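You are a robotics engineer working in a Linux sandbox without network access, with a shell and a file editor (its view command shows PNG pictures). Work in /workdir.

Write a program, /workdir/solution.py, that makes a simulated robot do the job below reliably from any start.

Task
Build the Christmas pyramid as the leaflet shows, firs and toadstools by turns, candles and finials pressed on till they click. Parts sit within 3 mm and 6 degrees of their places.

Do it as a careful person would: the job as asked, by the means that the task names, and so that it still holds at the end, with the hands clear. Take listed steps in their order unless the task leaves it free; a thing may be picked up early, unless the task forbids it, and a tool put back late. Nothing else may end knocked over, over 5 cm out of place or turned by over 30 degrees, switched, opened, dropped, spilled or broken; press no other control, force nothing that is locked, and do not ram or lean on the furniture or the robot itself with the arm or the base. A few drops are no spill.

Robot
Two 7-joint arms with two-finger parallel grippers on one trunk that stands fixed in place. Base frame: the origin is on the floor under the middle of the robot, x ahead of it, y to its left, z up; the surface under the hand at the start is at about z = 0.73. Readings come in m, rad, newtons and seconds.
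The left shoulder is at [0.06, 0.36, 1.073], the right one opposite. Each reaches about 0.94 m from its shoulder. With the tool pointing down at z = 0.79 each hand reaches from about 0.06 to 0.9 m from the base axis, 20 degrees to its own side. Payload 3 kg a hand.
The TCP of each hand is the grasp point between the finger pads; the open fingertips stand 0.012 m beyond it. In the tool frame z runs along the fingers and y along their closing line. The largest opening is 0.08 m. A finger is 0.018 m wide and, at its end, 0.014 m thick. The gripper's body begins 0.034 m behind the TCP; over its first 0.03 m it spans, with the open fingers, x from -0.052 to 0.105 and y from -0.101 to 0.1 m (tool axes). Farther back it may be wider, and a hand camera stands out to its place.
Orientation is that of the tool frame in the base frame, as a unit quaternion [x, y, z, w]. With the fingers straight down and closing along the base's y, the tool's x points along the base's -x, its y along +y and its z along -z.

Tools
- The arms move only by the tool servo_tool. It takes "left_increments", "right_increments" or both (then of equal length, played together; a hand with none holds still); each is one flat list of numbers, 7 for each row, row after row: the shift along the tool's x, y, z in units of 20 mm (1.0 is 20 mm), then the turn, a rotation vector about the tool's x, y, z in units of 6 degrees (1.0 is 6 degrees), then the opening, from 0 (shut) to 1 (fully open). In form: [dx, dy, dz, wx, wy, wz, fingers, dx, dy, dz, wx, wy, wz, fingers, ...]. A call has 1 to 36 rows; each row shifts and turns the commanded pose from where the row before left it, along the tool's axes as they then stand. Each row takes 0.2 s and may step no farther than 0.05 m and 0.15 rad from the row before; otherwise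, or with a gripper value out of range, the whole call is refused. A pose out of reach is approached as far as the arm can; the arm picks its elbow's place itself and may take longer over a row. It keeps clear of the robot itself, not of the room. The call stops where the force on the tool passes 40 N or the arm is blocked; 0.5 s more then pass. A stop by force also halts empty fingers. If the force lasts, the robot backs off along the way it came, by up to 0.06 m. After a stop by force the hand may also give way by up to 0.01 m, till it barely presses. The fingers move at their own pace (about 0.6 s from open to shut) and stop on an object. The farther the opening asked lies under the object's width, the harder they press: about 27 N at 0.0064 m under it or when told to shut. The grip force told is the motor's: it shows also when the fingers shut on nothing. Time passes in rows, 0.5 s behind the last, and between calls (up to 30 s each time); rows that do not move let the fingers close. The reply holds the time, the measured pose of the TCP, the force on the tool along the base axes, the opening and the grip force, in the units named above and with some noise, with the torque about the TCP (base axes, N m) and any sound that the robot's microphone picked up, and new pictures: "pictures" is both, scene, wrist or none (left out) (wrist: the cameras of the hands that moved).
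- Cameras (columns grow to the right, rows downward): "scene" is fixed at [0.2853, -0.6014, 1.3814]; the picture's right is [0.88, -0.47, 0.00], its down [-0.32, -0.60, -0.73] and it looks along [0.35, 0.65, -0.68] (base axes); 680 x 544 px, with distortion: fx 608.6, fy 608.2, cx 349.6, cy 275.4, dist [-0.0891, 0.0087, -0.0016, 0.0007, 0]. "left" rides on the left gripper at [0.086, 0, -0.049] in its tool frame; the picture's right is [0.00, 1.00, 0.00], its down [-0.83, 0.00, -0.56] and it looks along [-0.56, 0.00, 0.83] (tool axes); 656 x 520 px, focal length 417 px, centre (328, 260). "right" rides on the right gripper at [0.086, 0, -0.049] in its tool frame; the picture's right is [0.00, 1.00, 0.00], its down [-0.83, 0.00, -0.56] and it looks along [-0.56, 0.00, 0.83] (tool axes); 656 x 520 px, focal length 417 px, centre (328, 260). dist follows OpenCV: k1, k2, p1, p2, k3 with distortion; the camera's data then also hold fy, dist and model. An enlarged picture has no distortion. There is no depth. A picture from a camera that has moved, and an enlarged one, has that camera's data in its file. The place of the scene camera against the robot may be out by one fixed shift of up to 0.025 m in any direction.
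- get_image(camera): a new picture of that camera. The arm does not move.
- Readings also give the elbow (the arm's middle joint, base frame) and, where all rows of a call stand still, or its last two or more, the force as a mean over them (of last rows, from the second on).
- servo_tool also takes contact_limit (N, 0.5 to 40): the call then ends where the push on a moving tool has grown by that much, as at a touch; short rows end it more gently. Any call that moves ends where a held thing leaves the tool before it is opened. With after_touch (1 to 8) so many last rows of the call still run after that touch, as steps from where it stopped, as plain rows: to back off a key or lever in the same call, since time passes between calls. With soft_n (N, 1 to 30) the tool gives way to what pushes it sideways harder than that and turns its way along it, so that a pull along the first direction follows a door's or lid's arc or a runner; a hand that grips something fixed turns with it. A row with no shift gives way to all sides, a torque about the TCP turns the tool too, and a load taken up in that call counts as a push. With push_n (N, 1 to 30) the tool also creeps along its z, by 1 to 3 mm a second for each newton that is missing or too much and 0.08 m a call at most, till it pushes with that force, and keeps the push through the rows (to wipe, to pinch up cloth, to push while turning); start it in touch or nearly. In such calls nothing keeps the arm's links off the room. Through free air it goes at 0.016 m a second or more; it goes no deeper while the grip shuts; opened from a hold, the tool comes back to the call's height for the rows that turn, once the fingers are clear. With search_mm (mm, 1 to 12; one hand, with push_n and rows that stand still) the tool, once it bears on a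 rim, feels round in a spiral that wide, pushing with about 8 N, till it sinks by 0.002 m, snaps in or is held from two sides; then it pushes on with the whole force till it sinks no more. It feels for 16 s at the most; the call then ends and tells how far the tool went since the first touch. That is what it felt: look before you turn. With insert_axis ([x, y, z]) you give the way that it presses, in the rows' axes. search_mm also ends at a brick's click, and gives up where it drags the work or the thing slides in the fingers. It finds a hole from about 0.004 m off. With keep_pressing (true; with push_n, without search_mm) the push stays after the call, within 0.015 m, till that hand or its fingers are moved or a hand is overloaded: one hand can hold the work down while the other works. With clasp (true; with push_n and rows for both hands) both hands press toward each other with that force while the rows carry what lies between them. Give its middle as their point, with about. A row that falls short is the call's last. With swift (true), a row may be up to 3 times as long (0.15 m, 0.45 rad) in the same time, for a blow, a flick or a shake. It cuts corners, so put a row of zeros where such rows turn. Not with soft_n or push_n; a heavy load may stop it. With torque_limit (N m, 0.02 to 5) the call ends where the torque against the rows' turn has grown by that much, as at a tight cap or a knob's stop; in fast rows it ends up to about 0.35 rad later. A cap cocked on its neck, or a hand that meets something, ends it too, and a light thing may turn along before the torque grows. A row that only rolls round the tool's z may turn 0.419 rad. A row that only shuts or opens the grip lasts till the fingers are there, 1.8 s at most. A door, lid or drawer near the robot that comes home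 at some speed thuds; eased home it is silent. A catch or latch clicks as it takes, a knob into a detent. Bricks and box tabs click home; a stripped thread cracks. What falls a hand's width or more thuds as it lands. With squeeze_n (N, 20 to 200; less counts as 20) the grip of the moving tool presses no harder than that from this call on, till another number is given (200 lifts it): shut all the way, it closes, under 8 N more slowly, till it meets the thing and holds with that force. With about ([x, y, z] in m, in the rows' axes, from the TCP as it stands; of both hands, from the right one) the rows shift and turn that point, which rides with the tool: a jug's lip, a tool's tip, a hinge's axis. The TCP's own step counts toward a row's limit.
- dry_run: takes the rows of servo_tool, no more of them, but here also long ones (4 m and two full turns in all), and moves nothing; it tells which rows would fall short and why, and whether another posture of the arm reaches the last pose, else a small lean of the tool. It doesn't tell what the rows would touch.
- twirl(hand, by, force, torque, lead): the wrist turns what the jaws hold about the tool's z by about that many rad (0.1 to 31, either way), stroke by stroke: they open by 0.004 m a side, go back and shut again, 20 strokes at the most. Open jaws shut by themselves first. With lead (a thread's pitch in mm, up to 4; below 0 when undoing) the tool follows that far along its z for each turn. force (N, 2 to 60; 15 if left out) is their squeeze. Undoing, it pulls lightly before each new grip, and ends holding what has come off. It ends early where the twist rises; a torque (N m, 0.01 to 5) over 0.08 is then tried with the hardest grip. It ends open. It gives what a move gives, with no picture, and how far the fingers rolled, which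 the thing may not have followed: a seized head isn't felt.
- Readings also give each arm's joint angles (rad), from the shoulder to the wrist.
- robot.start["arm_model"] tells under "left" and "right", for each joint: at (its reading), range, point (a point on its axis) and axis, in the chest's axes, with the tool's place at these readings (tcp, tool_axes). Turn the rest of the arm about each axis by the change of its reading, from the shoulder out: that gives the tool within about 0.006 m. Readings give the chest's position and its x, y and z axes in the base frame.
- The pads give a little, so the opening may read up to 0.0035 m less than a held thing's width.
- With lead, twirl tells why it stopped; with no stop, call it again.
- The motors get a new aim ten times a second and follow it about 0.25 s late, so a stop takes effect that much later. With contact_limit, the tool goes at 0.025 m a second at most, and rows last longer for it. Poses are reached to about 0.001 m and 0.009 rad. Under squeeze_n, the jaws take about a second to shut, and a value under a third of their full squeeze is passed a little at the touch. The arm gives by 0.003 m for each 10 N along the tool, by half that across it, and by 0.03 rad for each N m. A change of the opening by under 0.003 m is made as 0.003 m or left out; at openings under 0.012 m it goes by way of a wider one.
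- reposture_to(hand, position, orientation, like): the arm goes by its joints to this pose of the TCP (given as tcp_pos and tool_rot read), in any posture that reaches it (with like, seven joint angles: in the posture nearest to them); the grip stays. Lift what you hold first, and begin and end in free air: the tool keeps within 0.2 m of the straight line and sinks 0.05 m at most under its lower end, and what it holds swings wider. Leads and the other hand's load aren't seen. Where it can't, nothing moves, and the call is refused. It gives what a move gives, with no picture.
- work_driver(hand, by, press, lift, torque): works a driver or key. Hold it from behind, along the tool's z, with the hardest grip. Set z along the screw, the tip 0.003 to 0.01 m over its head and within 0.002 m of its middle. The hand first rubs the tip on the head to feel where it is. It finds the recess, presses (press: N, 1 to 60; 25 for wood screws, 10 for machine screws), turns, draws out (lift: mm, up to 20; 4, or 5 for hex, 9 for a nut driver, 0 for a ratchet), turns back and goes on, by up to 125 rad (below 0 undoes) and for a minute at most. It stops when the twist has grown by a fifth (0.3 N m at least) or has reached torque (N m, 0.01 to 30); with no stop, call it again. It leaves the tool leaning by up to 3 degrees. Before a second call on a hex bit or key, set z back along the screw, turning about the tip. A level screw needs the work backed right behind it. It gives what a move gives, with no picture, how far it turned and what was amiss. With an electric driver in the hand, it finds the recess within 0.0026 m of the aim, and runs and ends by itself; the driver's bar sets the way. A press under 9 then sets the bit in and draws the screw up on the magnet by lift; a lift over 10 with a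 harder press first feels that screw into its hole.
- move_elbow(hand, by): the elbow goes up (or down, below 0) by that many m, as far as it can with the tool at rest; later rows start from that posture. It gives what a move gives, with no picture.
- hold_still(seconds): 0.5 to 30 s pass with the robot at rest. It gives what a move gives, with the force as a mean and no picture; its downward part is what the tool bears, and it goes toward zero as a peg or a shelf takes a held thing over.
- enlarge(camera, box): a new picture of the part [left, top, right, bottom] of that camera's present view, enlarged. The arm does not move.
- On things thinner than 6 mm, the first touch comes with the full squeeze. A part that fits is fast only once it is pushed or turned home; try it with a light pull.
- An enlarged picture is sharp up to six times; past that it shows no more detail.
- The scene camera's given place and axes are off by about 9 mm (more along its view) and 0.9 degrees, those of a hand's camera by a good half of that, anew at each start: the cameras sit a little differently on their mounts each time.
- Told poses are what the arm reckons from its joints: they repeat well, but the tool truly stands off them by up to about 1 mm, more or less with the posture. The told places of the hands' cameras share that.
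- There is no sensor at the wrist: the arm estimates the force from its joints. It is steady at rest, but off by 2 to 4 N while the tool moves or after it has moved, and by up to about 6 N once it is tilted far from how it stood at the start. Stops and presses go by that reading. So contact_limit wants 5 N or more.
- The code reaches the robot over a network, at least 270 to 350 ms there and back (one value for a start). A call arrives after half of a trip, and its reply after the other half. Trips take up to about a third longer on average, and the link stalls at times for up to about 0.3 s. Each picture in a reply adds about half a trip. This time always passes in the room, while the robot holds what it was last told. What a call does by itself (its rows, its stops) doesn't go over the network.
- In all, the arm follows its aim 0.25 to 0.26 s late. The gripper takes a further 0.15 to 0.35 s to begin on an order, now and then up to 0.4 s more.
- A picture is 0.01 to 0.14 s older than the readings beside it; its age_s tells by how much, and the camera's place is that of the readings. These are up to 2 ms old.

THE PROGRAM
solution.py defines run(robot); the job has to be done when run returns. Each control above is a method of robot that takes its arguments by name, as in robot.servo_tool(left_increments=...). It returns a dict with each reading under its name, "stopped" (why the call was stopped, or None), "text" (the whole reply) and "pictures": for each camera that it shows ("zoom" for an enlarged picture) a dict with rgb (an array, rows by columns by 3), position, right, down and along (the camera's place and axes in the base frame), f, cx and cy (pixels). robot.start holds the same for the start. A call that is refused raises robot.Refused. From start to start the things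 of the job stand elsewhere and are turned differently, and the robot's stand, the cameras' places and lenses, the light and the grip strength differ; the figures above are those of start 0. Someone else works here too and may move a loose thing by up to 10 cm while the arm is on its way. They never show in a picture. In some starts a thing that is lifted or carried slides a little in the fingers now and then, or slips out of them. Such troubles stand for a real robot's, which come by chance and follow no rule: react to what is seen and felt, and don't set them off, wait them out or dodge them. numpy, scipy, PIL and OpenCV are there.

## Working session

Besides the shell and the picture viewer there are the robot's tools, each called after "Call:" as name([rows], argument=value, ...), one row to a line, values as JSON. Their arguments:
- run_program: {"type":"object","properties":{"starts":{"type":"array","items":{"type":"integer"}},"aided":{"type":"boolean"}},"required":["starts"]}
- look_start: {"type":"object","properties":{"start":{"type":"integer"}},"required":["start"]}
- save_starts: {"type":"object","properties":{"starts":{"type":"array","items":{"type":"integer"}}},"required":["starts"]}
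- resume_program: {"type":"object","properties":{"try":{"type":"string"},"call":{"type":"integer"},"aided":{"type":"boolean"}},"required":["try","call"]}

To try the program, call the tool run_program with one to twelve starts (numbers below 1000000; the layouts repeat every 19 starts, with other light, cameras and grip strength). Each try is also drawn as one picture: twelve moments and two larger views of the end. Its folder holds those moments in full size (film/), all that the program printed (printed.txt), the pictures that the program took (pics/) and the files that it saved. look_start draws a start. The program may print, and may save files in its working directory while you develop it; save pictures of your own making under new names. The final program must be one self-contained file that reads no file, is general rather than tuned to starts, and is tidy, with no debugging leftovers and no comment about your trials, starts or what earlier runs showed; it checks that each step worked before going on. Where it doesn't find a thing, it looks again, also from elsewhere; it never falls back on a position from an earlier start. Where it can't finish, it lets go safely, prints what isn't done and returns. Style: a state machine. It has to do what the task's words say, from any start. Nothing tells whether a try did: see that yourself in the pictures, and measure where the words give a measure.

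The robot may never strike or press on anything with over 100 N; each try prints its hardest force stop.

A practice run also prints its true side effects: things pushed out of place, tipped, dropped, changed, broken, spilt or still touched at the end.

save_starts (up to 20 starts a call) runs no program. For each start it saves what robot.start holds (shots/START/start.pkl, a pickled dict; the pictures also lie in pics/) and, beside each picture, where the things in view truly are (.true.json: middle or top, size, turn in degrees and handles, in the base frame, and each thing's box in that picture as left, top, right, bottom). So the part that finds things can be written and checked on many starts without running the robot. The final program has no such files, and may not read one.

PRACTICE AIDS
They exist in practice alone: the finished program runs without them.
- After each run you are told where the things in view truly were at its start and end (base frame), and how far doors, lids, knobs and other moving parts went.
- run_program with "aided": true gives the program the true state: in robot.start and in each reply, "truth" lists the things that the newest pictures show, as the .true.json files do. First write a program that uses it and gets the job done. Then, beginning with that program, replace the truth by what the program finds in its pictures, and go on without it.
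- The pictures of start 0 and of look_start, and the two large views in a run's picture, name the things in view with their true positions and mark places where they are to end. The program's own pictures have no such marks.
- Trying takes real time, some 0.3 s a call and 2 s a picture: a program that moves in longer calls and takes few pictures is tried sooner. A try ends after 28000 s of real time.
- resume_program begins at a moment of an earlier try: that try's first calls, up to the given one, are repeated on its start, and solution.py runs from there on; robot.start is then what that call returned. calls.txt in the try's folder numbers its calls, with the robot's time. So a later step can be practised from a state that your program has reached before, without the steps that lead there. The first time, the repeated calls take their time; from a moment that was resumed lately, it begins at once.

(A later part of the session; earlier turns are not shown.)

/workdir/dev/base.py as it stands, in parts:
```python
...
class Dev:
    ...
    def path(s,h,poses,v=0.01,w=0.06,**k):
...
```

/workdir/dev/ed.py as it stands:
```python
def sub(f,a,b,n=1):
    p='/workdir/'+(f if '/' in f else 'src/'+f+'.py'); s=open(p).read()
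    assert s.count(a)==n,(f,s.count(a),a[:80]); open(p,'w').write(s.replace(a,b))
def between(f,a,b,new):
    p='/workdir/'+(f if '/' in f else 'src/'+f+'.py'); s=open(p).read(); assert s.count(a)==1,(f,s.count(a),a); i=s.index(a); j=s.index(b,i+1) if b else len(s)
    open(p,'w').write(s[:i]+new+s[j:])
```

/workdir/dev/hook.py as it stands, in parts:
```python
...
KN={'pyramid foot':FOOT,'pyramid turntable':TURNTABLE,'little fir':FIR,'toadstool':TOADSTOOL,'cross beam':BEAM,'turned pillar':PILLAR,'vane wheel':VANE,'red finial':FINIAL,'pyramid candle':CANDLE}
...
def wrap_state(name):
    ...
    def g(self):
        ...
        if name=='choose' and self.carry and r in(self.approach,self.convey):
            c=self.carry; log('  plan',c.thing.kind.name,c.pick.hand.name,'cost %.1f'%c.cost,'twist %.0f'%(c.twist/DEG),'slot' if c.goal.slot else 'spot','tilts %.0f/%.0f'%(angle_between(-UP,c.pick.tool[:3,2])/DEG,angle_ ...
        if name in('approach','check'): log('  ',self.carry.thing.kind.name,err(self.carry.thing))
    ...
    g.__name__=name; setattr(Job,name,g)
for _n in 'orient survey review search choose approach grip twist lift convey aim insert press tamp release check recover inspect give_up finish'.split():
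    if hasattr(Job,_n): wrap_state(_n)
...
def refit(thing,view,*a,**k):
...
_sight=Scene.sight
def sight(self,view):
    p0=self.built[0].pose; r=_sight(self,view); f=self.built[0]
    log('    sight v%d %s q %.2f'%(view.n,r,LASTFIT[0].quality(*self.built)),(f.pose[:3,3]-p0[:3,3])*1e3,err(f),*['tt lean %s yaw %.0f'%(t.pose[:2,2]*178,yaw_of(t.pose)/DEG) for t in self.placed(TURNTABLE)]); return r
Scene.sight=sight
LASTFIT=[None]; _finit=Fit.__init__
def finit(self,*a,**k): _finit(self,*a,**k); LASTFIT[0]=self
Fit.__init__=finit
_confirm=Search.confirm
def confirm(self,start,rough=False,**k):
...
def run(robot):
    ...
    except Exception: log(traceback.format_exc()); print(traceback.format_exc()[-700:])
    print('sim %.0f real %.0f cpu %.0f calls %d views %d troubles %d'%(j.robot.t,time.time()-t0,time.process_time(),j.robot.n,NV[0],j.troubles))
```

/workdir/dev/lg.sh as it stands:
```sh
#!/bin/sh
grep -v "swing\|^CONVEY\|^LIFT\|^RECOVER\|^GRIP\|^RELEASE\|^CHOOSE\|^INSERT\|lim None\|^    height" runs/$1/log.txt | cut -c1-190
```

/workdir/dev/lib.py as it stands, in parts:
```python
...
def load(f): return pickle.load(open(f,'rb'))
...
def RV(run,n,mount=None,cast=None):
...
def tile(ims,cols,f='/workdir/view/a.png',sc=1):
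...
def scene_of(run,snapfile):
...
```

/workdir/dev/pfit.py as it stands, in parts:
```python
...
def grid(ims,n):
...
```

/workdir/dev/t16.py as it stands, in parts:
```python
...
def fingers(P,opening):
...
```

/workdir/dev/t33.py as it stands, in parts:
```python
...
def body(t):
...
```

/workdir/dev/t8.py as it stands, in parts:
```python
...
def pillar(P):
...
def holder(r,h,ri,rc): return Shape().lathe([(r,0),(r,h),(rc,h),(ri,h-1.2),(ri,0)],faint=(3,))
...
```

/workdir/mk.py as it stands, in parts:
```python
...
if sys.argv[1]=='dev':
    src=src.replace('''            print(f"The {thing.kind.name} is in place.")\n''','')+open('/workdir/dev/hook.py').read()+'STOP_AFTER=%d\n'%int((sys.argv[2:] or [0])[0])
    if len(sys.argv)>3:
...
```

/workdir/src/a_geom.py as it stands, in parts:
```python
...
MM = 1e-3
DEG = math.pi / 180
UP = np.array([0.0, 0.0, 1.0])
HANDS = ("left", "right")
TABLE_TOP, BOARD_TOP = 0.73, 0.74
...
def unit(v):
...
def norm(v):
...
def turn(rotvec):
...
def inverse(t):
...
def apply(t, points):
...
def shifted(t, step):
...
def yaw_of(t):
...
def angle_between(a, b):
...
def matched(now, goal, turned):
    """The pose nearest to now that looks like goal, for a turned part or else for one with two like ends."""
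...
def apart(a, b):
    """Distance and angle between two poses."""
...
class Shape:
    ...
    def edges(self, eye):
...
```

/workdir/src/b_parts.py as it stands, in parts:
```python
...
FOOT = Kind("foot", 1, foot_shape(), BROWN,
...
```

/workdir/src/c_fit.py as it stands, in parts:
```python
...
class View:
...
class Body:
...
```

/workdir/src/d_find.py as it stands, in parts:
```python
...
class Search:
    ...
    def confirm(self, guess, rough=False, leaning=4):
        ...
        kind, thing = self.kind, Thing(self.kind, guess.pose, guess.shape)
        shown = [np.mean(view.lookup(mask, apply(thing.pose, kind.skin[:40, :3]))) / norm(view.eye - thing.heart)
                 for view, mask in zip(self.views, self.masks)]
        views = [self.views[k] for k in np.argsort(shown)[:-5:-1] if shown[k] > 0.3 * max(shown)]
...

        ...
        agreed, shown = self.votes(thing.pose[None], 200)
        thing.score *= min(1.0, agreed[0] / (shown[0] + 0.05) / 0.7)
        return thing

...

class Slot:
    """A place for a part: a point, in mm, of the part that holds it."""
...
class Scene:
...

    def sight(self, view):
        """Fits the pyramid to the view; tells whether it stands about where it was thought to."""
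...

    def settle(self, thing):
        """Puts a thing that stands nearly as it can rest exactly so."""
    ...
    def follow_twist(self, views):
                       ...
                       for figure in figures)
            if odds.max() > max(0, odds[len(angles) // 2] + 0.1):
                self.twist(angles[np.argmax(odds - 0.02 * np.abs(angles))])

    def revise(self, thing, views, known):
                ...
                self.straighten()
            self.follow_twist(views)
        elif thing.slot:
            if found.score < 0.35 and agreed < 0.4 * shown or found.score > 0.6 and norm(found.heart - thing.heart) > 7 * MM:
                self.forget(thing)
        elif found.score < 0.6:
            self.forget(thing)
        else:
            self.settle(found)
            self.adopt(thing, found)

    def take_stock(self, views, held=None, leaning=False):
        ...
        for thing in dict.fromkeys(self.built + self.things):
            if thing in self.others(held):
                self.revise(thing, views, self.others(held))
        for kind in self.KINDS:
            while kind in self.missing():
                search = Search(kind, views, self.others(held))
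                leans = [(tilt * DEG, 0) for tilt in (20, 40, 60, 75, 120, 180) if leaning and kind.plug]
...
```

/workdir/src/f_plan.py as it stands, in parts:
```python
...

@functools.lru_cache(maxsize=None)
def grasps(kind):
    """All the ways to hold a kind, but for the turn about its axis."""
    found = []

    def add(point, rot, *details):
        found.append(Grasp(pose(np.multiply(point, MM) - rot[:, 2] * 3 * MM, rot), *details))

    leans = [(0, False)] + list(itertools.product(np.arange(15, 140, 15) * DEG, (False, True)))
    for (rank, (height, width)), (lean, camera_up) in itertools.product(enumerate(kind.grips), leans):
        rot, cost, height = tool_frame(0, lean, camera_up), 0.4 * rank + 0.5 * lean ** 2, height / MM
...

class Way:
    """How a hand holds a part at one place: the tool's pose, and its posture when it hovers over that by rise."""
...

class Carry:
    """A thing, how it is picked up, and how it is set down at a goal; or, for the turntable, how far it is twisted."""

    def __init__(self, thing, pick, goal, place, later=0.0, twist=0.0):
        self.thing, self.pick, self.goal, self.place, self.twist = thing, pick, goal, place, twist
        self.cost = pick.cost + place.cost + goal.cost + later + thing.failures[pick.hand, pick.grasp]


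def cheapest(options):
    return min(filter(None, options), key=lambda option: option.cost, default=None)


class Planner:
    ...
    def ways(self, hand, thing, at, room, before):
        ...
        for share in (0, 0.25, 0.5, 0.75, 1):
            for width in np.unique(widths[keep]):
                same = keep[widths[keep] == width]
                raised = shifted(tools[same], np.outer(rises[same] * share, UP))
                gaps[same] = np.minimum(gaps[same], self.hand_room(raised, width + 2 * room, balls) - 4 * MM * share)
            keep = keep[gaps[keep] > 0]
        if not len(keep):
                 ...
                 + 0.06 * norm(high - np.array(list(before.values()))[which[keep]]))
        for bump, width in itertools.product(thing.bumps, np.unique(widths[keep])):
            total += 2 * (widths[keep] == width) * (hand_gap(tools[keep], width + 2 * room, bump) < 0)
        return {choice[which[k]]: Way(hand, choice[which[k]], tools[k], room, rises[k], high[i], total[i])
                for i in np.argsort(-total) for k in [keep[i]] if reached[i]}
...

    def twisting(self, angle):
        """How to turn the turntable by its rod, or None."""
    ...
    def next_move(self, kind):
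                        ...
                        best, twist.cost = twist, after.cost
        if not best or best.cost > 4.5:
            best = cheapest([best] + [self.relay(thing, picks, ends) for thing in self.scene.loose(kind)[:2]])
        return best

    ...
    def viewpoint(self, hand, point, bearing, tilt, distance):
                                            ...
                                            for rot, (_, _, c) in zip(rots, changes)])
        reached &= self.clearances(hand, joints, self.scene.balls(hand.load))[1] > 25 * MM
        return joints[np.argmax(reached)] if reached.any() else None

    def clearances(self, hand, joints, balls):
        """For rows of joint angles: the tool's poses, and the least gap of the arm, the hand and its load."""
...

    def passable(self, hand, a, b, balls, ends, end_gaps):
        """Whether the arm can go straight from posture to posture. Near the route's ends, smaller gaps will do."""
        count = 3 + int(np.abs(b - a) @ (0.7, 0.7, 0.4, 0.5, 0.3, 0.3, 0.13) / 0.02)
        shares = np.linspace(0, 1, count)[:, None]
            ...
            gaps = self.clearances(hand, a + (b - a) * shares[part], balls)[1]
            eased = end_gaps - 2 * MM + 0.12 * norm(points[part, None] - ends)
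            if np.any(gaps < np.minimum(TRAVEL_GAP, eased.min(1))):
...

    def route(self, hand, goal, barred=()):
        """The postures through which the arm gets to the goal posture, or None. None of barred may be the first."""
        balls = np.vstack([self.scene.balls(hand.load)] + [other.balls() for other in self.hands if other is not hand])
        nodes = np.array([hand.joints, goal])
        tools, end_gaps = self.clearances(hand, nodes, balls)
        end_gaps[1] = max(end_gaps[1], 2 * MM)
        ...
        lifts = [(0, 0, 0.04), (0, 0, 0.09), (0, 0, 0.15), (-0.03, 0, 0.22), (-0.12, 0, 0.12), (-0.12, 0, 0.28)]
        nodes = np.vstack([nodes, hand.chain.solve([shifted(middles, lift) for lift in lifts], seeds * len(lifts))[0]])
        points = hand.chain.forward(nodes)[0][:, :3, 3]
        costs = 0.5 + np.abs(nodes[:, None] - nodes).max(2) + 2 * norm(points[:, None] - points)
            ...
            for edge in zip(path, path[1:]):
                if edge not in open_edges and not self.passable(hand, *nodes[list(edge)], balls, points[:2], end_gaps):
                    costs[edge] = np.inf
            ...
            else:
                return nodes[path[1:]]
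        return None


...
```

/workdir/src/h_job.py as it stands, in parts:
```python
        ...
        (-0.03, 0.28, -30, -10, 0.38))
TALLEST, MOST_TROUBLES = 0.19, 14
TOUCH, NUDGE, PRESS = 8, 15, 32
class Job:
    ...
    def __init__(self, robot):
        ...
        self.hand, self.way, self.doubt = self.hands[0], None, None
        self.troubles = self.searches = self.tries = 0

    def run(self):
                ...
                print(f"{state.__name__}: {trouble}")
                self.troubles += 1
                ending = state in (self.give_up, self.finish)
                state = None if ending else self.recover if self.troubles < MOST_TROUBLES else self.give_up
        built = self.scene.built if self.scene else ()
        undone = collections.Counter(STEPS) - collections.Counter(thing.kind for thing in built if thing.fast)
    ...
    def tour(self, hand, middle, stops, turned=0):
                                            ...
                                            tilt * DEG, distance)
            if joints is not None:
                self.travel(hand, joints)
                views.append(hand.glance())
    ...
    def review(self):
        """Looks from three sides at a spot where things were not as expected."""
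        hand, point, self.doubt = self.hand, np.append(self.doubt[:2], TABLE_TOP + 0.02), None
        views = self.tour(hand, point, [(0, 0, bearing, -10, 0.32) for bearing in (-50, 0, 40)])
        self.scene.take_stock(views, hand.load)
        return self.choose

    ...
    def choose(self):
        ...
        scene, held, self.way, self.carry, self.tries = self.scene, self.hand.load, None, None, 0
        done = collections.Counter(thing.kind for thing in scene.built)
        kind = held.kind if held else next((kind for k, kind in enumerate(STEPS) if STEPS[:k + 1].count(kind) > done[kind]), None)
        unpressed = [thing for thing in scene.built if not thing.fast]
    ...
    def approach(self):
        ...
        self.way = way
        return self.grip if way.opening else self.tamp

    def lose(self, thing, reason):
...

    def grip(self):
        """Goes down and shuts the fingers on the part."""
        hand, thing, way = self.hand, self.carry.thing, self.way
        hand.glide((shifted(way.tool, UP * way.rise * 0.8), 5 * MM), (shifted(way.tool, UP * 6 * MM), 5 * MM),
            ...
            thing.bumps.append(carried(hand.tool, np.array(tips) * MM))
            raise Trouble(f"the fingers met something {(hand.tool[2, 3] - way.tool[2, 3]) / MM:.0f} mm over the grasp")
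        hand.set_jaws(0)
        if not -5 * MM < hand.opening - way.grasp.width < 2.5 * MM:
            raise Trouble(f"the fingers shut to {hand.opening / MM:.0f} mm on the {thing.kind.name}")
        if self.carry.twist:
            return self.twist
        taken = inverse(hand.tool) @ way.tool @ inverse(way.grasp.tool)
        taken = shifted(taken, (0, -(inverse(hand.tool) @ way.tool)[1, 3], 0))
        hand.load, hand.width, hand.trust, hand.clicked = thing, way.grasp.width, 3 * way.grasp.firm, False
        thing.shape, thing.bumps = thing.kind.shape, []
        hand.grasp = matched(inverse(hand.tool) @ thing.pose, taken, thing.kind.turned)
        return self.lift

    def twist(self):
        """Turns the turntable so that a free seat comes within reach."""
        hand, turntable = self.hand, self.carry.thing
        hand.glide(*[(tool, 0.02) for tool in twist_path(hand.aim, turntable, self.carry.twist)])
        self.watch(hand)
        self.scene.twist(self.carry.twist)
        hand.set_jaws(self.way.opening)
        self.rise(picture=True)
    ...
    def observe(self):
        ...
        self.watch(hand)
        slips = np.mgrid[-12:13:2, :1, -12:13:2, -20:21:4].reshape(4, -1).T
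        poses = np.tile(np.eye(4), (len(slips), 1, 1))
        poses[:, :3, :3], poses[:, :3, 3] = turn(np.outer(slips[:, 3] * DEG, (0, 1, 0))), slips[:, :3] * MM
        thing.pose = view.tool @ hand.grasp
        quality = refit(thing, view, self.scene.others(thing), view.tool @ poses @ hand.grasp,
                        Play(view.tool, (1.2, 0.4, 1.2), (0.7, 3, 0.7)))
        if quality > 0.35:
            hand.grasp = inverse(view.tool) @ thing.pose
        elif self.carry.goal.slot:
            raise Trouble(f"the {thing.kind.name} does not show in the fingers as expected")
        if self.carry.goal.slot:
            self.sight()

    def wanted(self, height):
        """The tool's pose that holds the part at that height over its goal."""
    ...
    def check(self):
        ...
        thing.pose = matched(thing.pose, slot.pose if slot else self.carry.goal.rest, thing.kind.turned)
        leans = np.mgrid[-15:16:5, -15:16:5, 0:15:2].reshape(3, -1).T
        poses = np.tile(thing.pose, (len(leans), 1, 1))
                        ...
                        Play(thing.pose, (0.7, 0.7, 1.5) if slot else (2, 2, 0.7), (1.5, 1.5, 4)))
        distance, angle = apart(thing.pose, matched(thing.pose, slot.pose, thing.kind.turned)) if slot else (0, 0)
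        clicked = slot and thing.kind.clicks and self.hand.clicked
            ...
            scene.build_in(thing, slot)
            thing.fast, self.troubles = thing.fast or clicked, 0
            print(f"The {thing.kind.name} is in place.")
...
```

```bash
cd /workdir && export OMP_NUM_THREADS=1 OPENBLAS_NUM_THREADS=1; cat > /tmp/e1.py <<'EOF'
exec(open('/workdir/dev/ed.py').read())
# A: things of which only uncoloured pieces show
sub('d_find','''        shown = [np.mean(view.lookup(mask, apply(thing.pose, kind.skin[:40, :3]))) / norm(view.eye - thing.heart)
''','''        shown = [np.mean(view.lookup(mask, thing.balls[:, :3])) / norm(view.eye - thing.heart)
''')
sub('d_find','''        thing.score *= min(1.0, agreed[0] / (shown[0] + 0.05) / 0.7)
''','''        thing.score *= min(1.0, (agreed[0] / 0.7 + 0.05 * (not rough)) / (shown[0] + 0.05))
''')
# B: in-hand fit
sub('d_find','''class Slot:''','''def nudged(grid):
    """Poses for a grid of shifts (mm) and turns (degrees), with an axis for each of the six."""
    rows = grid.reshape(6, -1).T
    poses = np.tile(np.eye(4), (len(rows), 1, 1))
    poses[:, :3, :3], poses[:, :3, 3] = turn(rows[:, 3:] * DEG), rows[:, :3] * MM
    return poses


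def refit_held(thing, view, others):
    """Fits a thing that may have slid, swung or rolled between the fingers; gives the quality."""
    swings = nudged(np.mgrid[-12:13:2, :1, -12:13:2, :1, -20:21:4, :1])
    rolls = nudged(np.mgrid[-4:5:2, :1, -4:5:2, -7:8:7, -8:9:4, -7:8:7])
    slides, quality = nudged(np.mgrid[:1, :1, -46:47:2, :1, :1, :1]), 0
    for lean in (0.7, 2, 2):
        grasp = inverse(view.tool) @ thing.pose
        poses = view.tool @ np.vstack([swings @ grasp, rolls @ grasp, grasp @ slides])
        before, quality = quality, refit(thing, view, others, poses, Play(view.tool, (1.2, 0.4, 1.2), (lean, 3, lean)))
        if quality > 0.75 or quality < before + 0.02:
            break
    return quality


class Slot:''')
between('h_job','''        slips = np.mgrid[-12:13:2, :1, -12:13:2, -20:21:4]''','''    def wanted''','''        thing.pose = view.tool @ hand.grasp
        if refit_held(thing, view, self.scene.others(thing)) > (0.45 if thing.kind in (FOOT, VANE) else 0.6):
            hand.grasp = inverse(view.tool) @ thing.pose
        elif self.carry.goal.slot:
            hand.trust = 0
            raise Trouble(f"the {thing.kind.name} does not show in the fingers as expected")
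        if self.carry.goal.slot:
            self.sight()

''')
between('h_job','''        leans = np.mgrid[-15:16:5, -15:16:5, 0:15:2]''','''        distance, angle = apart(thing.pose, matched(thing.pose, slot.pose''','''        leans = pose(thing.pose[:3, 3]) @ nudged(np.mgrid[:1, :1, 0:15:2, -15:16:5, -15:16:5, :1]) @ pose(rot=thing.pose[:3, :3])
        quality = refit(thing, view, scene.others(thing), leans,
                        Play(thing.pose, (0.7, 0.7, 1.5) if slot else (2, 2, 0.7), (1.5, 1.5, 4)))
''')
# C: sight
between('d_find','''    def sight(self, view):''','''    def settle(self''','''    def restore(self, poses):
        for thing, at in zip(self.built, poses):
            thing.pose = at

    def fit_pyramid(self, view, reach):
        """Fits the built parts to the view; gives the quality and their poses."""
        self.straighten()
        lean = 0.2 if self.placed(BEAM) else 0.7
        plays = [(self.riders(pillar), Play(pillar.pose, (0.2, 0.2, 0), (0.4, 0.4, 0))) for pillar in self.placed(PILLAR)]
        plays += [(self.riders(turntable), Play(turntable.pose, 0, (lean, lean, 5))) for turntable in self.placed(TURNTABLE)]
        plays += [(self.built, Play(self.built[0].pose, (4, 4, 1), (0.15, 0.15, 3)))]
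        fit = Fit([(thing, view) for thing in self.built], plays, self.things, reach)
        return fit.quality(*self.built), [thing.pose for thing in self.built]

    def seen_twist(self, view):
        """By how much the turntable has to be turned to agree clearly better with the view's edges."""
        turntable, angles = self.placed(TURNTABLE)[0], np.arange(-44, 45, 4) * DEG
        riders, scores = self.riders(turntable)[:5], []
        screens = [thing for thing in self.things if thing not in riders]
        for motion in turntable.pose @ spun(angles) @ inverse(turntable.pose):
            bodies = [Body(rider.shape, motion @ rider.pose) for rider in riders]
            scores.append(sum(edge_scores(body, [view], body.pose[None], screens + bodies, 1)[0] for body in bodies))
        return angles[np.argmax(scores)] * (max(scores) > scores[len(angles) // 2] + 0.02)

    def sight(self, view):
        """Fits the pyramid to the view; tells whether it stands about where it was thought to."""
        before = [thing.pose for thing in self.built]
        fits = [self.fit_pyramid(view, 4 * MM)]
        if fits[0][0] < 0.6:
            fits.append(self.fit_pyramid(view, 9 * MM))
        if self.placed(TURNTABLE) and (len(self.placed(FIR, TOADSTOOL)) < 2 or fits[-1][0] < 0.8):
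            angle = self.seen_twist(view)
            if angle:
                self.twist(angle)
                fits.append(self.fit_pyramid(view, 4 * MM))
        quality, poses = max(fits, key=lambda fit: fit[0])
        self.restore(poses if quality > 0.45 else before)
        return quality > 0.45

''')
# F: revise
sub('d_find','''            self.follow_twist(views)
        elif thing.slot:
            if found.score < 0.35 and agreed < 0.4 * shown or found.score > 0.6 and norm(found.heart - thing.heart) > 7 * MM:
                self.forget(thing)
''','''        elif thing.slot:
            off = found.heart - thing.heart
            if thing.kind in (FIR, TOADSTOOL):
                round_about = unit(np.cross(UP, thing.heart - thing.slot.holder.heart))
                off -= round_about * (off @ round_about)
            if found.score < 0.35 and agreed < 0.4 * shown or found.score > 0.7 and norm(off) > 7 * MM:
                self.forget(thing)
''')
sub('d_find','''            if thing in self.others(held):
                self.revise(thing, views, self.others(held))
''','''            if thing in self.others(held):
                self.revise(thing, views, self.others(held))
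            if thing in self.built[:1]:
                self.follow_twist(views)
''')
sub('d_find','''            if odds.max() > max(0, odds[len(angles) // 2] + 0.1):
                self.twist(angles[np.argmax(odds - 0.02 * np.abs(angles))])
''','''            best = np.argmax(odds - 0.15 * np.minimum(np.abs(angles), 0.7))
            if odds[best] > 0:
                self.twist(angles[best])
''')
# D: routes and reviews
between('f_plan','''    def passable(self''','''        count = 3 +''','''    def passable(self, hand, a, b, balls, ends, end_gaps, widening):
        """Whether the arm can go straight from posture to posture. Near the route's ends, smaller gaps will do."""
''')
sub('f_plan','''end_gaps - 2 * MM + 0.12 * norm''','''end_gaps - 2 * MM + widening * norm''')
sub('f_plan','''    def route(self, hand, goal, barred=()):''','''    def route(self, hand, goal, barred=(), widening=0.12):''')
sub('f_plan','''        nodes = np.vstack([nodes, hand.chain.solve([shifted(middles, lift) for lift in lifts], seeds * len(lifts))[0]])
''','''        backs = [shifted(middles[:2] @ pose(-UP * back), UP * lift) for back, lift in ((0.04, 0.02), (0.08, 0.08))]
        nodes = np.vstack([nodes, hand.chain.solve(np.vstack([shifted(middles, lift) for lift in lifts] + backs),
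                                                   seeds * len(lifts) + seeds[:2] * len(backs))[0]])
''')
sub('f_plan','''not self.passable(hand, *nodes[list(edge)], balls, points[:2], end_gaps):''','''not self.passable(hand, *nodes[list(edge)], balls, points[:2], end_gaps, widening):''')
sub('f_plan','''                return nodes[path[1:]]
        return None
''','''                return nodes[path[1:]]
        return self.route(hand, goal, barred, 0.02) if widening > 0.02 else None
''')
sub('f_plan','''        reached &= self.clearances(hand, joints, self.scene.balls(hand.load))[1] > 25 * MM
''','''        reached &= self.clearances(hand, joints, self.obstacles(hand))[1] > 25 * MM
''')
sub('f_plan','''        balls = np.vstack([self.scene.balls(hand.load)] + [other.balls() for other in self.hands if other is not hand])
        nodes = np.array([hand.joints, goal])
''','''        balls, nodes = self.obstacles(hand), np.array([hand.joints, goal])
''')
sub('f_plan','''    def clearances(self''','''    def obstacles(self, hand):
        return np.vstack([self.scene.balls(hand.load)] + [other.balls() for other in self.hands if other is not hand])

    def clearances(self''')
sub('h_job','''            if joints is not None:
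                self.travel''','''            if joints is not None and self.planner.route(hand, joints) is not None:
                self.travel''')
sub('h_job','''        hand, point, self.doubt = self.hand, np.append(self.doubt[:2], TABLE_TOP + 0.02), None
''','''        hand, point, self.doubt = self.hand, np.append(self.doubt[:2], TABLE_TOP + 0.02), None
        if not hand.load and point[1] * hand.side < -0.1:
            hand = self.hands[hand is self.hands[0]]
''')
sub('dev/hook.py',"LASTFIT[0].quality(*self.built))","max(QS))")
sub('dev/hook.py',"p0=self.built[0].pose; r=_sight(self,view)","QS.clear(); p0=self.built[0].pose; r=_sight(self,view)")
between('dev/hook.py',"LASTFIT=[None]","_confirm=",'''QS=[]; _fp=Scene.fit_pyramid
def fp(self,*a): r=_fp(self,*a); QS.append(r[0]); return r
Scene.fit_pyramid=fp
''')
EOF
python3 /tmp/e1.py; cat >> dev/lib.py <<'EOF'
def hands_of(sc,S,start):
    H=[Hand(types.SimpleNamespace(start=load('/workdir/shots/%d/start.pkl'%(start%19))),h) for h in HANDS]
    for h,(j,m,c,g,l,w,jw) in zip(H,S['hands']):
        h.joints=j; h.tool=h.aim=h.chain.forward(j)[0][0]; h.grasp=g; h.load=None if l is None else sc.things[l]; h.opening=w if h.load else jw; h.trust=3
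    return H,Planner(sc,H)
def terr(t,truth):
    c=apply(t.pose,t.kind.middle); tt=[x for x in truth if KN.get(x['name']) is t.kind]
    if not tt: return ''
    x=min(tt,key=lambda x:norm(c-x['centre'])); return 'err %s tilt %.0f/%d'%((c-x['centre'])*1e3,angle_between(UP,t.pose[:3,2])/DEG,x['tilt'])
EOF
cat > /tmp/v.py <<'EOF'
exec(open('/workdir/dev/lib.py').read())
for run,s,n in(('016_start40','s087_aim',43),('016_start43','s105_aim',49),('016_start40','s041_aim',28),('014_start20','s029_aim',24),('016_start42','s252_aim',91)):
    sc,S=scene_of(run,s); h=[x for x in S['hands'] if x[4] is not None][0]; t=sc.things[h[4]]; v=RV(run,n); t.pose=v.tool@h[3]; t0=time.time(); q=refit_held(t,v,sc.others(t)); print(t.kind.name,'%.2f'%q,terr(t,v.truth),'%.1f s'%(time.time()-t0))
sc,S=scene_of('016_start40','s147_aim')
for n in (62,63,65):
    v=RV('016_start40',n); held=sc.things[S['hands'][0][4]]; held.pose=v.tool@S['hands'][0][3]; t0=time.time(); print(sc.sight(v),yaw_of(sc.built[1].pose)/DEG,time.time()-t0)
sc,S=scene_of('016_start40','s150_review'); H,P=hands_of(sc,S,40); h=H[0]; pt=np.append(sc.built[0].heart[:2],.75)
for b in(-50,0,40):
    j=P.viewpoint(h,pt,b*DEG,-10*DEG,.32); t0=time.time(); r=P.route(h,j); print(b,None if r is None else len(r),time.time()-t0)
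sc,S=scene_of('016_start44','s043_approach'); t=sc.loose(TURNTABLE)[0]; v=RV('016_start44',30); print(sc.close_look(t,v),terr(t,v.truth))
sc,S=scene_of('016_start40','s327_inspect'); vs=[RV('016_start40',n) for n in(120,121)]; y=yaw_of(sc.built[1].pose); sc.take_stock(vs); print(len(sc.built),(yaw_of(sc.built[1].pose)-y)/DEG)
EOF
python3 /tmp/v.py
```

```text
fir 0.90 err [-1.   1.4 -2. ] tilt 7/7 0.2 s
pillar 0.91 err [ 1.4 -0.6  0.2] tilt 1/0 0.2 s
foot 0.81 err [-0.1  0.9 -0.2] tilt 0/0 0.4 sTraceback (most recent call last):
  File "/tmp/v.py", line 3, in <module>
    sc,S=scene_of(run,s); h=[x for x in S['hands'] if x[4] is not None][0]; t=sc.things[h[4]]; v=RV(run,n); t.pose=v.tool@h[3]; t0=time.time(); q=refit_held(t,v,sc.others(t)); print(t.kind.name,'%.2f'%q,terr(t,v.truth),'%.1f s'%(time.time()-t0))
         ~~~~~~~~^^^^^^^
  File "<string>", line 23, in scene_of
IndexError: list index out of range
```

```bash
cd /workdir && export OMP_NUM_THREADS=1 OPENBLAS_NUM_THREADS=1; sed -i "s/'s029_aim',24/'s02[5-9]_aim',24/" /tmp/v.py; python3 /tmp/v.py
```

```text
fir 0.90 err [-1.   1.4 -2. ] tilt 7/7 0.1 s
pillar 0.91 err [ 1.4 -0.6  0.2] tilt 1/0 0.2 s
foot 0.81 err [-0.1  0.9 -0.2] tilt 0/0 0.4 s
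foot 0.86 err [-0.7  0.   0. ] tilt 0/0 0.1 s
vane wheel 0.57 err [0.6 1.7 1.1] tilt 0/0 0.3 s
True 151.11345721377208 0.10978221893310547
True 151.3754767932517 0.4413299560546875
True 151.43052385413077 0.43778562545776367
-50 2 0.03338479995727539
0 2 0.05046892166137695
40 3 0.1072835922241211
True err [0.7 0.3 0.9] tilt 29/29
16 -8.881004667927076
```

```bash
cd /workdir && export OMP_NUM_THREADS=1 OPENBLAS_NUM_THREADS=1; cat > /tmp/e1.py <<'EOF'
exec(open('/workdir/dev/ed.py').read())
between('f_plan','''class Carry:''','''def cheapest''','''class Carry:
    """A thing, how it is picked up, and how it is set down at a goal.

    With twist the turntable is turned by that angle instead, and with shove the thing is pushed by that step.
    """

    def __init__(self, thing, pick, goal, place, later=0.0, twist=0.0, shove=None):
        self.thing, self.pick, self.goal, self.place, self.twist, self.shove = thing, pick, goal, place, twist, shove
        self.cost = pick.cost + place.cost + goal.cost + later + thing.failures[pick.hand, pick.grasp]


''')
sub('f_plan','''class Way:''','''@functools.lru_cache(maxsize=None)
def cages(kind):
    """The ways to reach over a lying part with the open fingers, their tips just under its top."""
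    height, width = kind.grips[-1]
    rots = [tool_frame(0, lean * DEG, camera_up) for lean in (75, 90, 105) for camera_up in (False, True)]
    return [Grasp(pose(UP * height - rot[:, 2] * (width / 2 - depth * MM + 12 * MM), rot), width, (8 - depth) / 3)
            for rot in rots for depth in (8, 6.5, 5, 3.5)]


class Way:''')
sub('f_plan','''        for bump, width in itertools.product(thing.bumps, np.unique(widths[keep])):
            total += 2 * (widths[keep] == width) * (hand_gap(tools[keep], width + 2 * room, bump) < 0)
''','''        for width in np.unique(widths[keep]):
            tight = self.scene.ground.gap(carried(tools[keep], hand_corners(width + 2 * room + 5 * MM))) < -1 * MM
            bumped = sum(hand_gap(tools[keep], width + 2 * room, bump) < 0 for bump in thing.bumps)
            total += (widths[keep] == width) * (1.5 * tight + 2 * bumped)
''')
sub('f_plan','''    def twisting(self, angle):''','''    def shoving(self, thing, goals):
        """The best way to push a lying thing clear of what it lies beside, between the open fingers; or None."""
        ground, balls, found = self.scene.ground, self.scene.balls(thing), []
        if thing.upright or not thing.kind.turned:
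            return None
        ways = [way for hand in self.hands for room in (LETTING_GO, LETTING_GO / 2) for way in
                self.ways(hand, thing, thing.pose, room, dict.fromkeys(cages(thing.kind), hand.joints)).values()
                if abs(way.tool[2, 1]) < 0.1]
        for step in np.outer((-22, -12, 12, 22), unit(np.cross(UP, thing.pose[:3, 2]))) * MM:
            at, track = shifted(thing.pose, step), thing.heart + np.outer((0, 1, 1.6), step)
            inland = ground.read(ground.inland, track)
            if (np.ptp(ground.read(ground.points[..., 2], track)) > 0 or inland[-1] < min(20 * MM, inland[0])
                    or ball_gap(carried(at, thing.kind.balls)[None], balls) < 0):
                continue
            picks = {(hand, thing): self.picks(hand, thing, at) for hand in self.hands}
            after, strokes = self.direct(picks, goals), np.outer((0.3, 0.6, 1, 1.3), step)
            found += [Carry(thing, way, Goal(at), way, after.cost if after else 8, shove=step) for way in ways
                      if any(picks.values())
                      and self.hand_room(shifted(np.tile(way.tool, (4, 1, 1)), strokes), way.opening, balls).min() > 0]
        return cheapest(found)

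    def twisting(self, angle):''')
sub('f_plan','''        if not best or best.cost > 4.5:
''','''        if (not best or best.cost > 4) and not any(hand.load for hand in self.hands):
            best = cheapest([best] + [self.shoving(thing, ends) for thing in self.scene.loose(kind)])
        if not best or best.cost > 4.5:
''')
sub('f_plan','''        if not best or best.cost > 4.5:
            best = cheapest([best] + [self.relay(thing, picks, ends) for thing in self.scene.loose(kind)[:2]])''','''        if not best or best.cost > 4.5:
            movable = [thing for thing in self.scene.loose(kind) if any(picks[hand, thing] for hand in self.hands)]
            best = cheapest([best] + [self.relay(thing, picks, ends) for thing in movable[:2]])''')
sub('h_job','''        return self.grip if way.opening else self.tamp
''','''        return self.lower if way.opening else self.tamp
''')
sub('h_job','''    def grip(self):
        """Goes down and shuts the fingers on the part."""
''','''    def lower(self):
        """Goes down till the part is between the fingers."""
''')
sub('h_job','''mm over the grasp")
        hand.set_jaws(0)
''','''mm over the grasp")
        return self.grip if self.carry.shove is None else self.shove

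    def shove(self):
        """Pushes the part aside between the open fingers, and looks where it has come to lie."""
        hand, thing, step = self.hand, self.carry.thing, self.carry.shove
        slack = (self.way.opening - self.way.grasp.width) / 2
        hand.glide((shifted(hand.aim, step + unit(step) * slack), 2.5 * MM), contact_limit=TOUCH)
        self.rise(picture=True)
        thing.pose = shifted(thing.pose, step)
        thing.failures[hand, self.carry.pick.grasp] += 1
        if not self.scene.close_look(thing, hand.view):
            self.lose(thing, f"the {thing.kind.name} does not show where it was pushed")
        return self.choose

    def grip(self):
        """Shuts the fingers on the part."""
        hand, thing, way = self.hand, self.carry.thing, self.way
        hand.set_jaws(0)
''')
sub('h_job','''TALLEST, MOST_TROUBLES = 0.19, 14''','''TALLEST, MOST_EFFORTS = 0.19, 50''')
sub('h_job','''        self.troubles = self.searches = self.tries = 0
''','''        self.efforts = self.searches = self.tries = 0
''')
sub('h_job','''                self.troubles += 1
                ending = state in (self.give_up, self.finish)
                state = None if ending else self.recover if self.troubles < MOST_TROUBLES else self.give_up
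''','''                self.efforts += 1
                state = None if state in (self.give_up, self.finish) else self.recover
            if self.efforts >= MOST_EFFORTS:
                self.efforts, state = 0, state and self.give_up
''')
sub('h_job','''        done = collections.Counter(thing.kind for thing in scene.built)
''','''        self.efforts += 1
        done = collections.Counter(thing.kind for thing in scene.built)
''')
sub('h_job','''thing.fast, self.troubles = thing.fast or clicked, 0''','''thing.fast, self.efforts = thing.fast or clicked, 0''')
sub('dev/hook.py',"approach grip twist","approach lower shove grip twist")
sub('dev/hook.py',"troubles %d'%(j.robot.t,time.time()-t0,time.process_time(),j.robot.n,NV[0],j.troubles)","'%(j.robot.t,time.time()-t0,time.process_time(),j.robot.n,NV[0])")
sub('dev/hook.py',"'slot' if c.goal.slot else 'spot'","'slot' if c.goal.slot else 'spot' if c.shove is None else 'SHOVE %s'%(c.shove*1e3)")
EOF
python3 /tmp/e1.py; sed -i 's/\^GRIP\\|/^GRIP\\|^LOWER\\|/' dev/lg.sh; cat > dev/t42.py <<'EOF'
exec(open('/workdir/dev/lib.py').read())
for arg in sys.argv[1:]:
    run,call,k=arg.split(':'); sc,S=scene_of(run,'s%03d_choose'%int(call)); H,P=hands_of(sc,S,int(run.split('start')[1]))
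    kind={k.name[:3]:k for k in Scene.KINDS}[k]
    t0=time.time(); c=P.next_move(kind); print(arg,'%.1f s'%(time.time()-t0),[(t.heart*1e3,[len(P.picks(h,t)) for h in H]) for t in sc.loose(kind)])
    if c: print('   cost %.1f'%c.cost,c.pick.hand.name,'slot' if c.goal.slot else 'spot',c.shove is not None and c.shove*1e3,c.pick.grasp.tool[:3,3]*1e3,c.pick.grasp.firm,c.pick.opening,c.pick.tool[:3,3]*1e3,c.pick.tool[:3,2]*10)
EOF
grep -n "^CHOOSE\|plan finial\|no way" runs/016_start38/log.txt | grep -B1 "no way" | head -2;  grep "^CHOOSE\|plan finial" runs/016_start43/log.txt | grep -B1 "cost 5.1"; grep "^CHOOSE\|plan finial" runs/014_start20/log.txt | grep -B1 "finial"
```

```text
645:CHOOSE t=550 call 226 view 85
646:  TROUBLE no way is free to move the finial
CHOOSE t=576 call 222 view 85
  plan finial right cost 5.1 twist 0 slot tilts 11/75 low at [-8.4  0.  16.3] open 22
CHOOSE t=540 call 216 view 82
  plan finial right cost 2.3 twist 0 slot tilts 14/75 up at [-5.9  0.  16.3] open 31
CHOOSE t=580 call 232 view 86
  plan finial right cost 5.4 twist 0 slot tilts 44/60 low at [-8.1  0.  17. ] open 25
CHOOSE t=599 call 237 view 87
  plan finial right cost 12.0 twist 0 spot tilts 16/30 up at [-8.1  0.  14. ] open 22
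CHOOSE t=612 call 241 view 88
  plan finial right cost 14.2 twist 0 spot tilts 30/45 up at [-7.6  0.  11.4] open 22
CHOOSE t=623 call 245 view 89
  plan finial right cost 16.1 twist 0 spot tilts 15/30 up at [-8.1  0.  14. ] open 22
CHOOSE t=647 call 255 view 92
  plan finial right cost 3.4 twist 0 slot tilts 1/90 up at [-8.5  0.  15.5] open 31
```

```bash
cd /workdir && export OMP_NUM_THREADS=1 OPENBLAS_NUM_THREADS=1; python3 dev/t42.py 016_start38:226:fin 016_start43:222:fin 014_start20:232:fin 015_start51:57:fin
```

```text
016_start38:226:fin 1.0 s [(array([ 557.4, -347.8,  740. ]), [0, 0])]
   cost 9.4 left spot [ -9.2 -20.    0. ] [-17.4   0.   20.2] True 0.027 [ 543.9 -343.2  753.7] [ 5.2 -1.5 -8.4]
016_start43:222:fin 1.4 s [(array([ 648.8, -300.3,  738.8]), [0, 30])]
   cost 3.4 right spot [ -7.4 -20.7   0. ] [-13.   0.  19.] True 0.023 [ 655.8 -302.8  752.4] [-1.8  0.6 -9.8]
014_start20:232:fin 2.7 s [(array([ 656.5, -345.5,  739.9]), [0, 1])]
   cost 5.0 right spot [ 11.4 -18.8   0. ] [-16.5   0.   15.5] True 0.023 [ 649.8 -351.2  754.7] [ 1.6  2.  -9.7]
015_start51:57:fin 1.3 s [(array([ 591. , -344.3,  741. ]), [0, 3])]
   cost 4.3 right spot [ -1.1 -11.9   0. ] [-14.5   0.   19.4] True 0.023 [ 602.3 -346.6  753.3] [-4.4  1.3 -8.9]
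```

```bash
cd /workdir && export OMP_NUM_THREADS=1 OPENBLAS_NUM_THREADS=1; cat > /tmp/e1.py <<'EOF'
exec(open('/workdir/dev/ed.py').read())
sub('f_plan','''    height, width = kind.grips[-1]
''','''    width = kind.grips[-1][1]
''')
sub('f_plan','''Grasp(pose(UP * height - rot[:, 2] * (width''','''Grasp(pose(kind.middle - rot[:, 2] * (width''')
sub('f_plan','''                if abs(way.tool[2, 1]) < 0.1]
''','''                if abs(way.tool[2, 1]) < 0.1]
        for way in ways:
            way.cost += 3 * (1 + way.tool[2, 2]) + 0.4 * (way.opening < way.grasp.width + 1.5 * LETTING_GO)
''')
EOF
python3 /tmp/e1.py; python3 dev/t42.py 016_start38:226:fin 016_start43:222:fin 014_start20:232:fin 015_start51:57:fin; python3 mk.py dev 0 runs/016_start38 226
```

```text
016_start38:226:fin 0.9 s [(array([ 557.4, -347.8,  740. ]), [0, 0])]
   cost 5.4 right spot [ -9.2 -20.    0. ] [-17.4   0.    6.8] True 0.027 [ 555.4 -348.6  757.7] [  0.7   0.6 -10. ]
016_start43:222:fin 3.8 s [(array([ 648.8, -300.3,  738.8]), [0, 30])]
   cost 5.1 right spot [ -7.4 -20.7   0. ] [-17.4   0.   16.2] True 0.027 [ 652.3 -303.1  756.5] [-1.5  1.4 -9.8]
014_start20:232:fin 2.3 s [(array([ 656.5, -345.5,  739.9]), [0, 1])]
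   cost 5.3 right spot [ 11.4 -18.8   0. ] [-17.4   0.    6.8] True 0.027 [ 656.8 -347.   757.6] [ -0.6   0.6 -10. ]
015_start51:57:fin 1.0 s [(array([ 591. , -344.3,  741. ]), [0, 3])]
   cost 4.4 right spot [ -1.1 -11.9   0. ] [-15.9   0.    7.2] True 0.027 [ 590.8 -345.7  757.2] [  0.6   0.8 -10. ]
```

Call:
resume_program(try="016_start38", call=226, aided=true)

```text
start 38: the program ran to its end; ended at 638 s after 40 calls; force stops 0; side effects: none; picture: runs/017_start38/film.png
truly, at the start (base frame, m): pyramid foot middle [0.605, 0.054, 0.752], turned 105.0 degrees; pyramid turntable middle [0.72, 0.29, 0.829], turned -90.0 degrees; little fir middle [0.626, 0.451, 0.758], turned 28.0 degrees; toadstool middle [0.62, 0.285, 0.761], turned -90.0 degrees; little fir middle [0.62, 0.335, 0.768], turned -90.0 degrees; toadstool middle [0.62, 0.235, 0.761], turned -90.0 degrees; cross beam middle [0.535, 0.275, 0.754], turned -80.0 degrees; turned pillar middle [0.61, -0.115, 0.814], turned -90.0 degrees; turned pillar middle [0.545, -0.115, 0.814], turned -90.0 degrees; vane wheel middle [0.703, -0.225, 0.774], turned -90.0 degrees; red finial middle [0.53, -0.206, 0.749], turned 11.0 degrees; red finial middle [0.557, -0.348, 0.739], turned 114.0 degrees; pyramid candle middle [0.591, -0.17, 0.775], turned -90.0 degrees; pyramid candle middle [0.591, -0.214, 0.775], turned -90.0 degrees; pyramid candle middle [0.591, -0.258, 0.775], turned -90.0 degrees; pyramid candle middle [0.591, -0.302, 0.775], turned -90.0 degrees
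truly, at the end (base frame, m): pyramid foot middle [0.589, 0.03, 0.752], turned 170.0 degrees; pyramid turntable middle [0.589, 0.03, 0.843], turned -62.0 degrees; little fir middle [0.579, -0.003, 0.81], turned 162.0 degrees; toadstool middle [0.556, 0.041, 0.803], turned 44.0 degrees; little fir middle [0.6, 0.064, 0.81], turned -76.0 degrees; toadstool middle [0.622, 0.02, 0.804], turned -165.0 degrees; cross beam middle [0.589, 0.031, 0.884], turned -10.0 degrees; turned pillar middle [0.66, 0.018, 0.829], turned -62.0 degrees; turned pillar middle [0.518, 0.042, 0.829], turned -90.0 degrees; vane wheel middle [0.589, 0.031, 0.94], turned -45.0 degrees; red finial middle [0.518, 0.042, 0.902], turned 171.0 degrees; red finial middle [0.66, 0.018, 0.902], turned -180.0 degrees; pyramid candle middle [0.651, 0.075, 0.791], turned -90.0 degrees; pyramid candle middle [0.545, 0.093, 0.791], turned -44.0 degrees; pyramid candle middle [0.633, -0.032, 0.791], turned -16.0 degrees; pyramid candle middle [0.527, -0.014, 0.791], turned -62.0 degrees
The pyramid is built.
sim 638 real 108 cpu 9 calls 40 views 13
```

```bash
cd /workdir && sh dev/lg.sh 017_start38 | head -22; python3 mk.py dev
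```

```text
  plan finial right cost 5.4 twist 0 SHOVE [ -9.2 -20.    0. ] tilts 5/5 low at [-17.4   0.    6.8] open 27
APPROACH t=0 call 0 view 1
    confirm finial v[2] score 0.93 moved [ 2.3 -1.6 -1.6] 
   finial err [ 2.  -1.1 -0.8] tilt 105/104 z0 -4
   #4 servo r rows 12 lim 8 -> z 25.8 F [0.5, 0.2, 1.4] open 26.8  
SHOVE t=561 call 4 view 2
   #5 servo r rows 11 lim 8 -> z 25.6 F [-0.4, 2.2, -0.3] open 26.8  
    confirm finial v[3] score 0.91 moved [-1.  -2.1 -0.3] 
  plan finial right cost 3.1 twist 0 slot tilts 1/90 up at [-8.5  0.  15.5] open 31
APPROACH t=566 call 6 view 3
    confirm finial v[4] score 0.92 moved [-0.2 -0.1  0.5] 
   finial err [ 1.6 -1.1 -0.5] tilt 90/89 z0 -4
   #9 servo r rows 11 lim 8 -> z 16.7 F [-1.0, 0.0, 1.7] open 30.8  
AIM t=582 call 13 view 4
    refit v5 q 0.92 [-0.3 -0.  -0.3] [ 0.   0.8 -0.1] err [ 0.2  0.7 -0.8] tilt 1/0 z0 210
    sight v5 True q 0.91 [-0.2  1.3  0.9] err [0.3 1.1 1.1] tilt 0/0 z0 0 tt lean [ 1.1 -0.7] yaw 28
    lag [-0.2  0.  -0. ] off [ 0.9 -0.6 48.8]
   #15 servo r rows 7 lim 8 -> z 192.9 F [0.7, -0.6, 1.6] open 17.8  
    refit v6 q 0.93 [ 0.1 -0.  -0.1] [ 0.  -0.2 -0. ] err [ 1.1  0.1 -0.5] tilt 0/0 z0 177
    sight v6 True q 0.94 [ 0.6 -0.4  0. ] err [0.8 0.7 1.1] tilt 0/0 z0 0 tt lean [ 1.5 -0.9] yaw 27
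    lag [ 0.1  0.2 -0. ] off [-1.  -0.5 16.1]
   #16 servo r rows 9 lim 8 -> z 176.8 F [-0.7, 0.9, 6.1] open 17.8  
```

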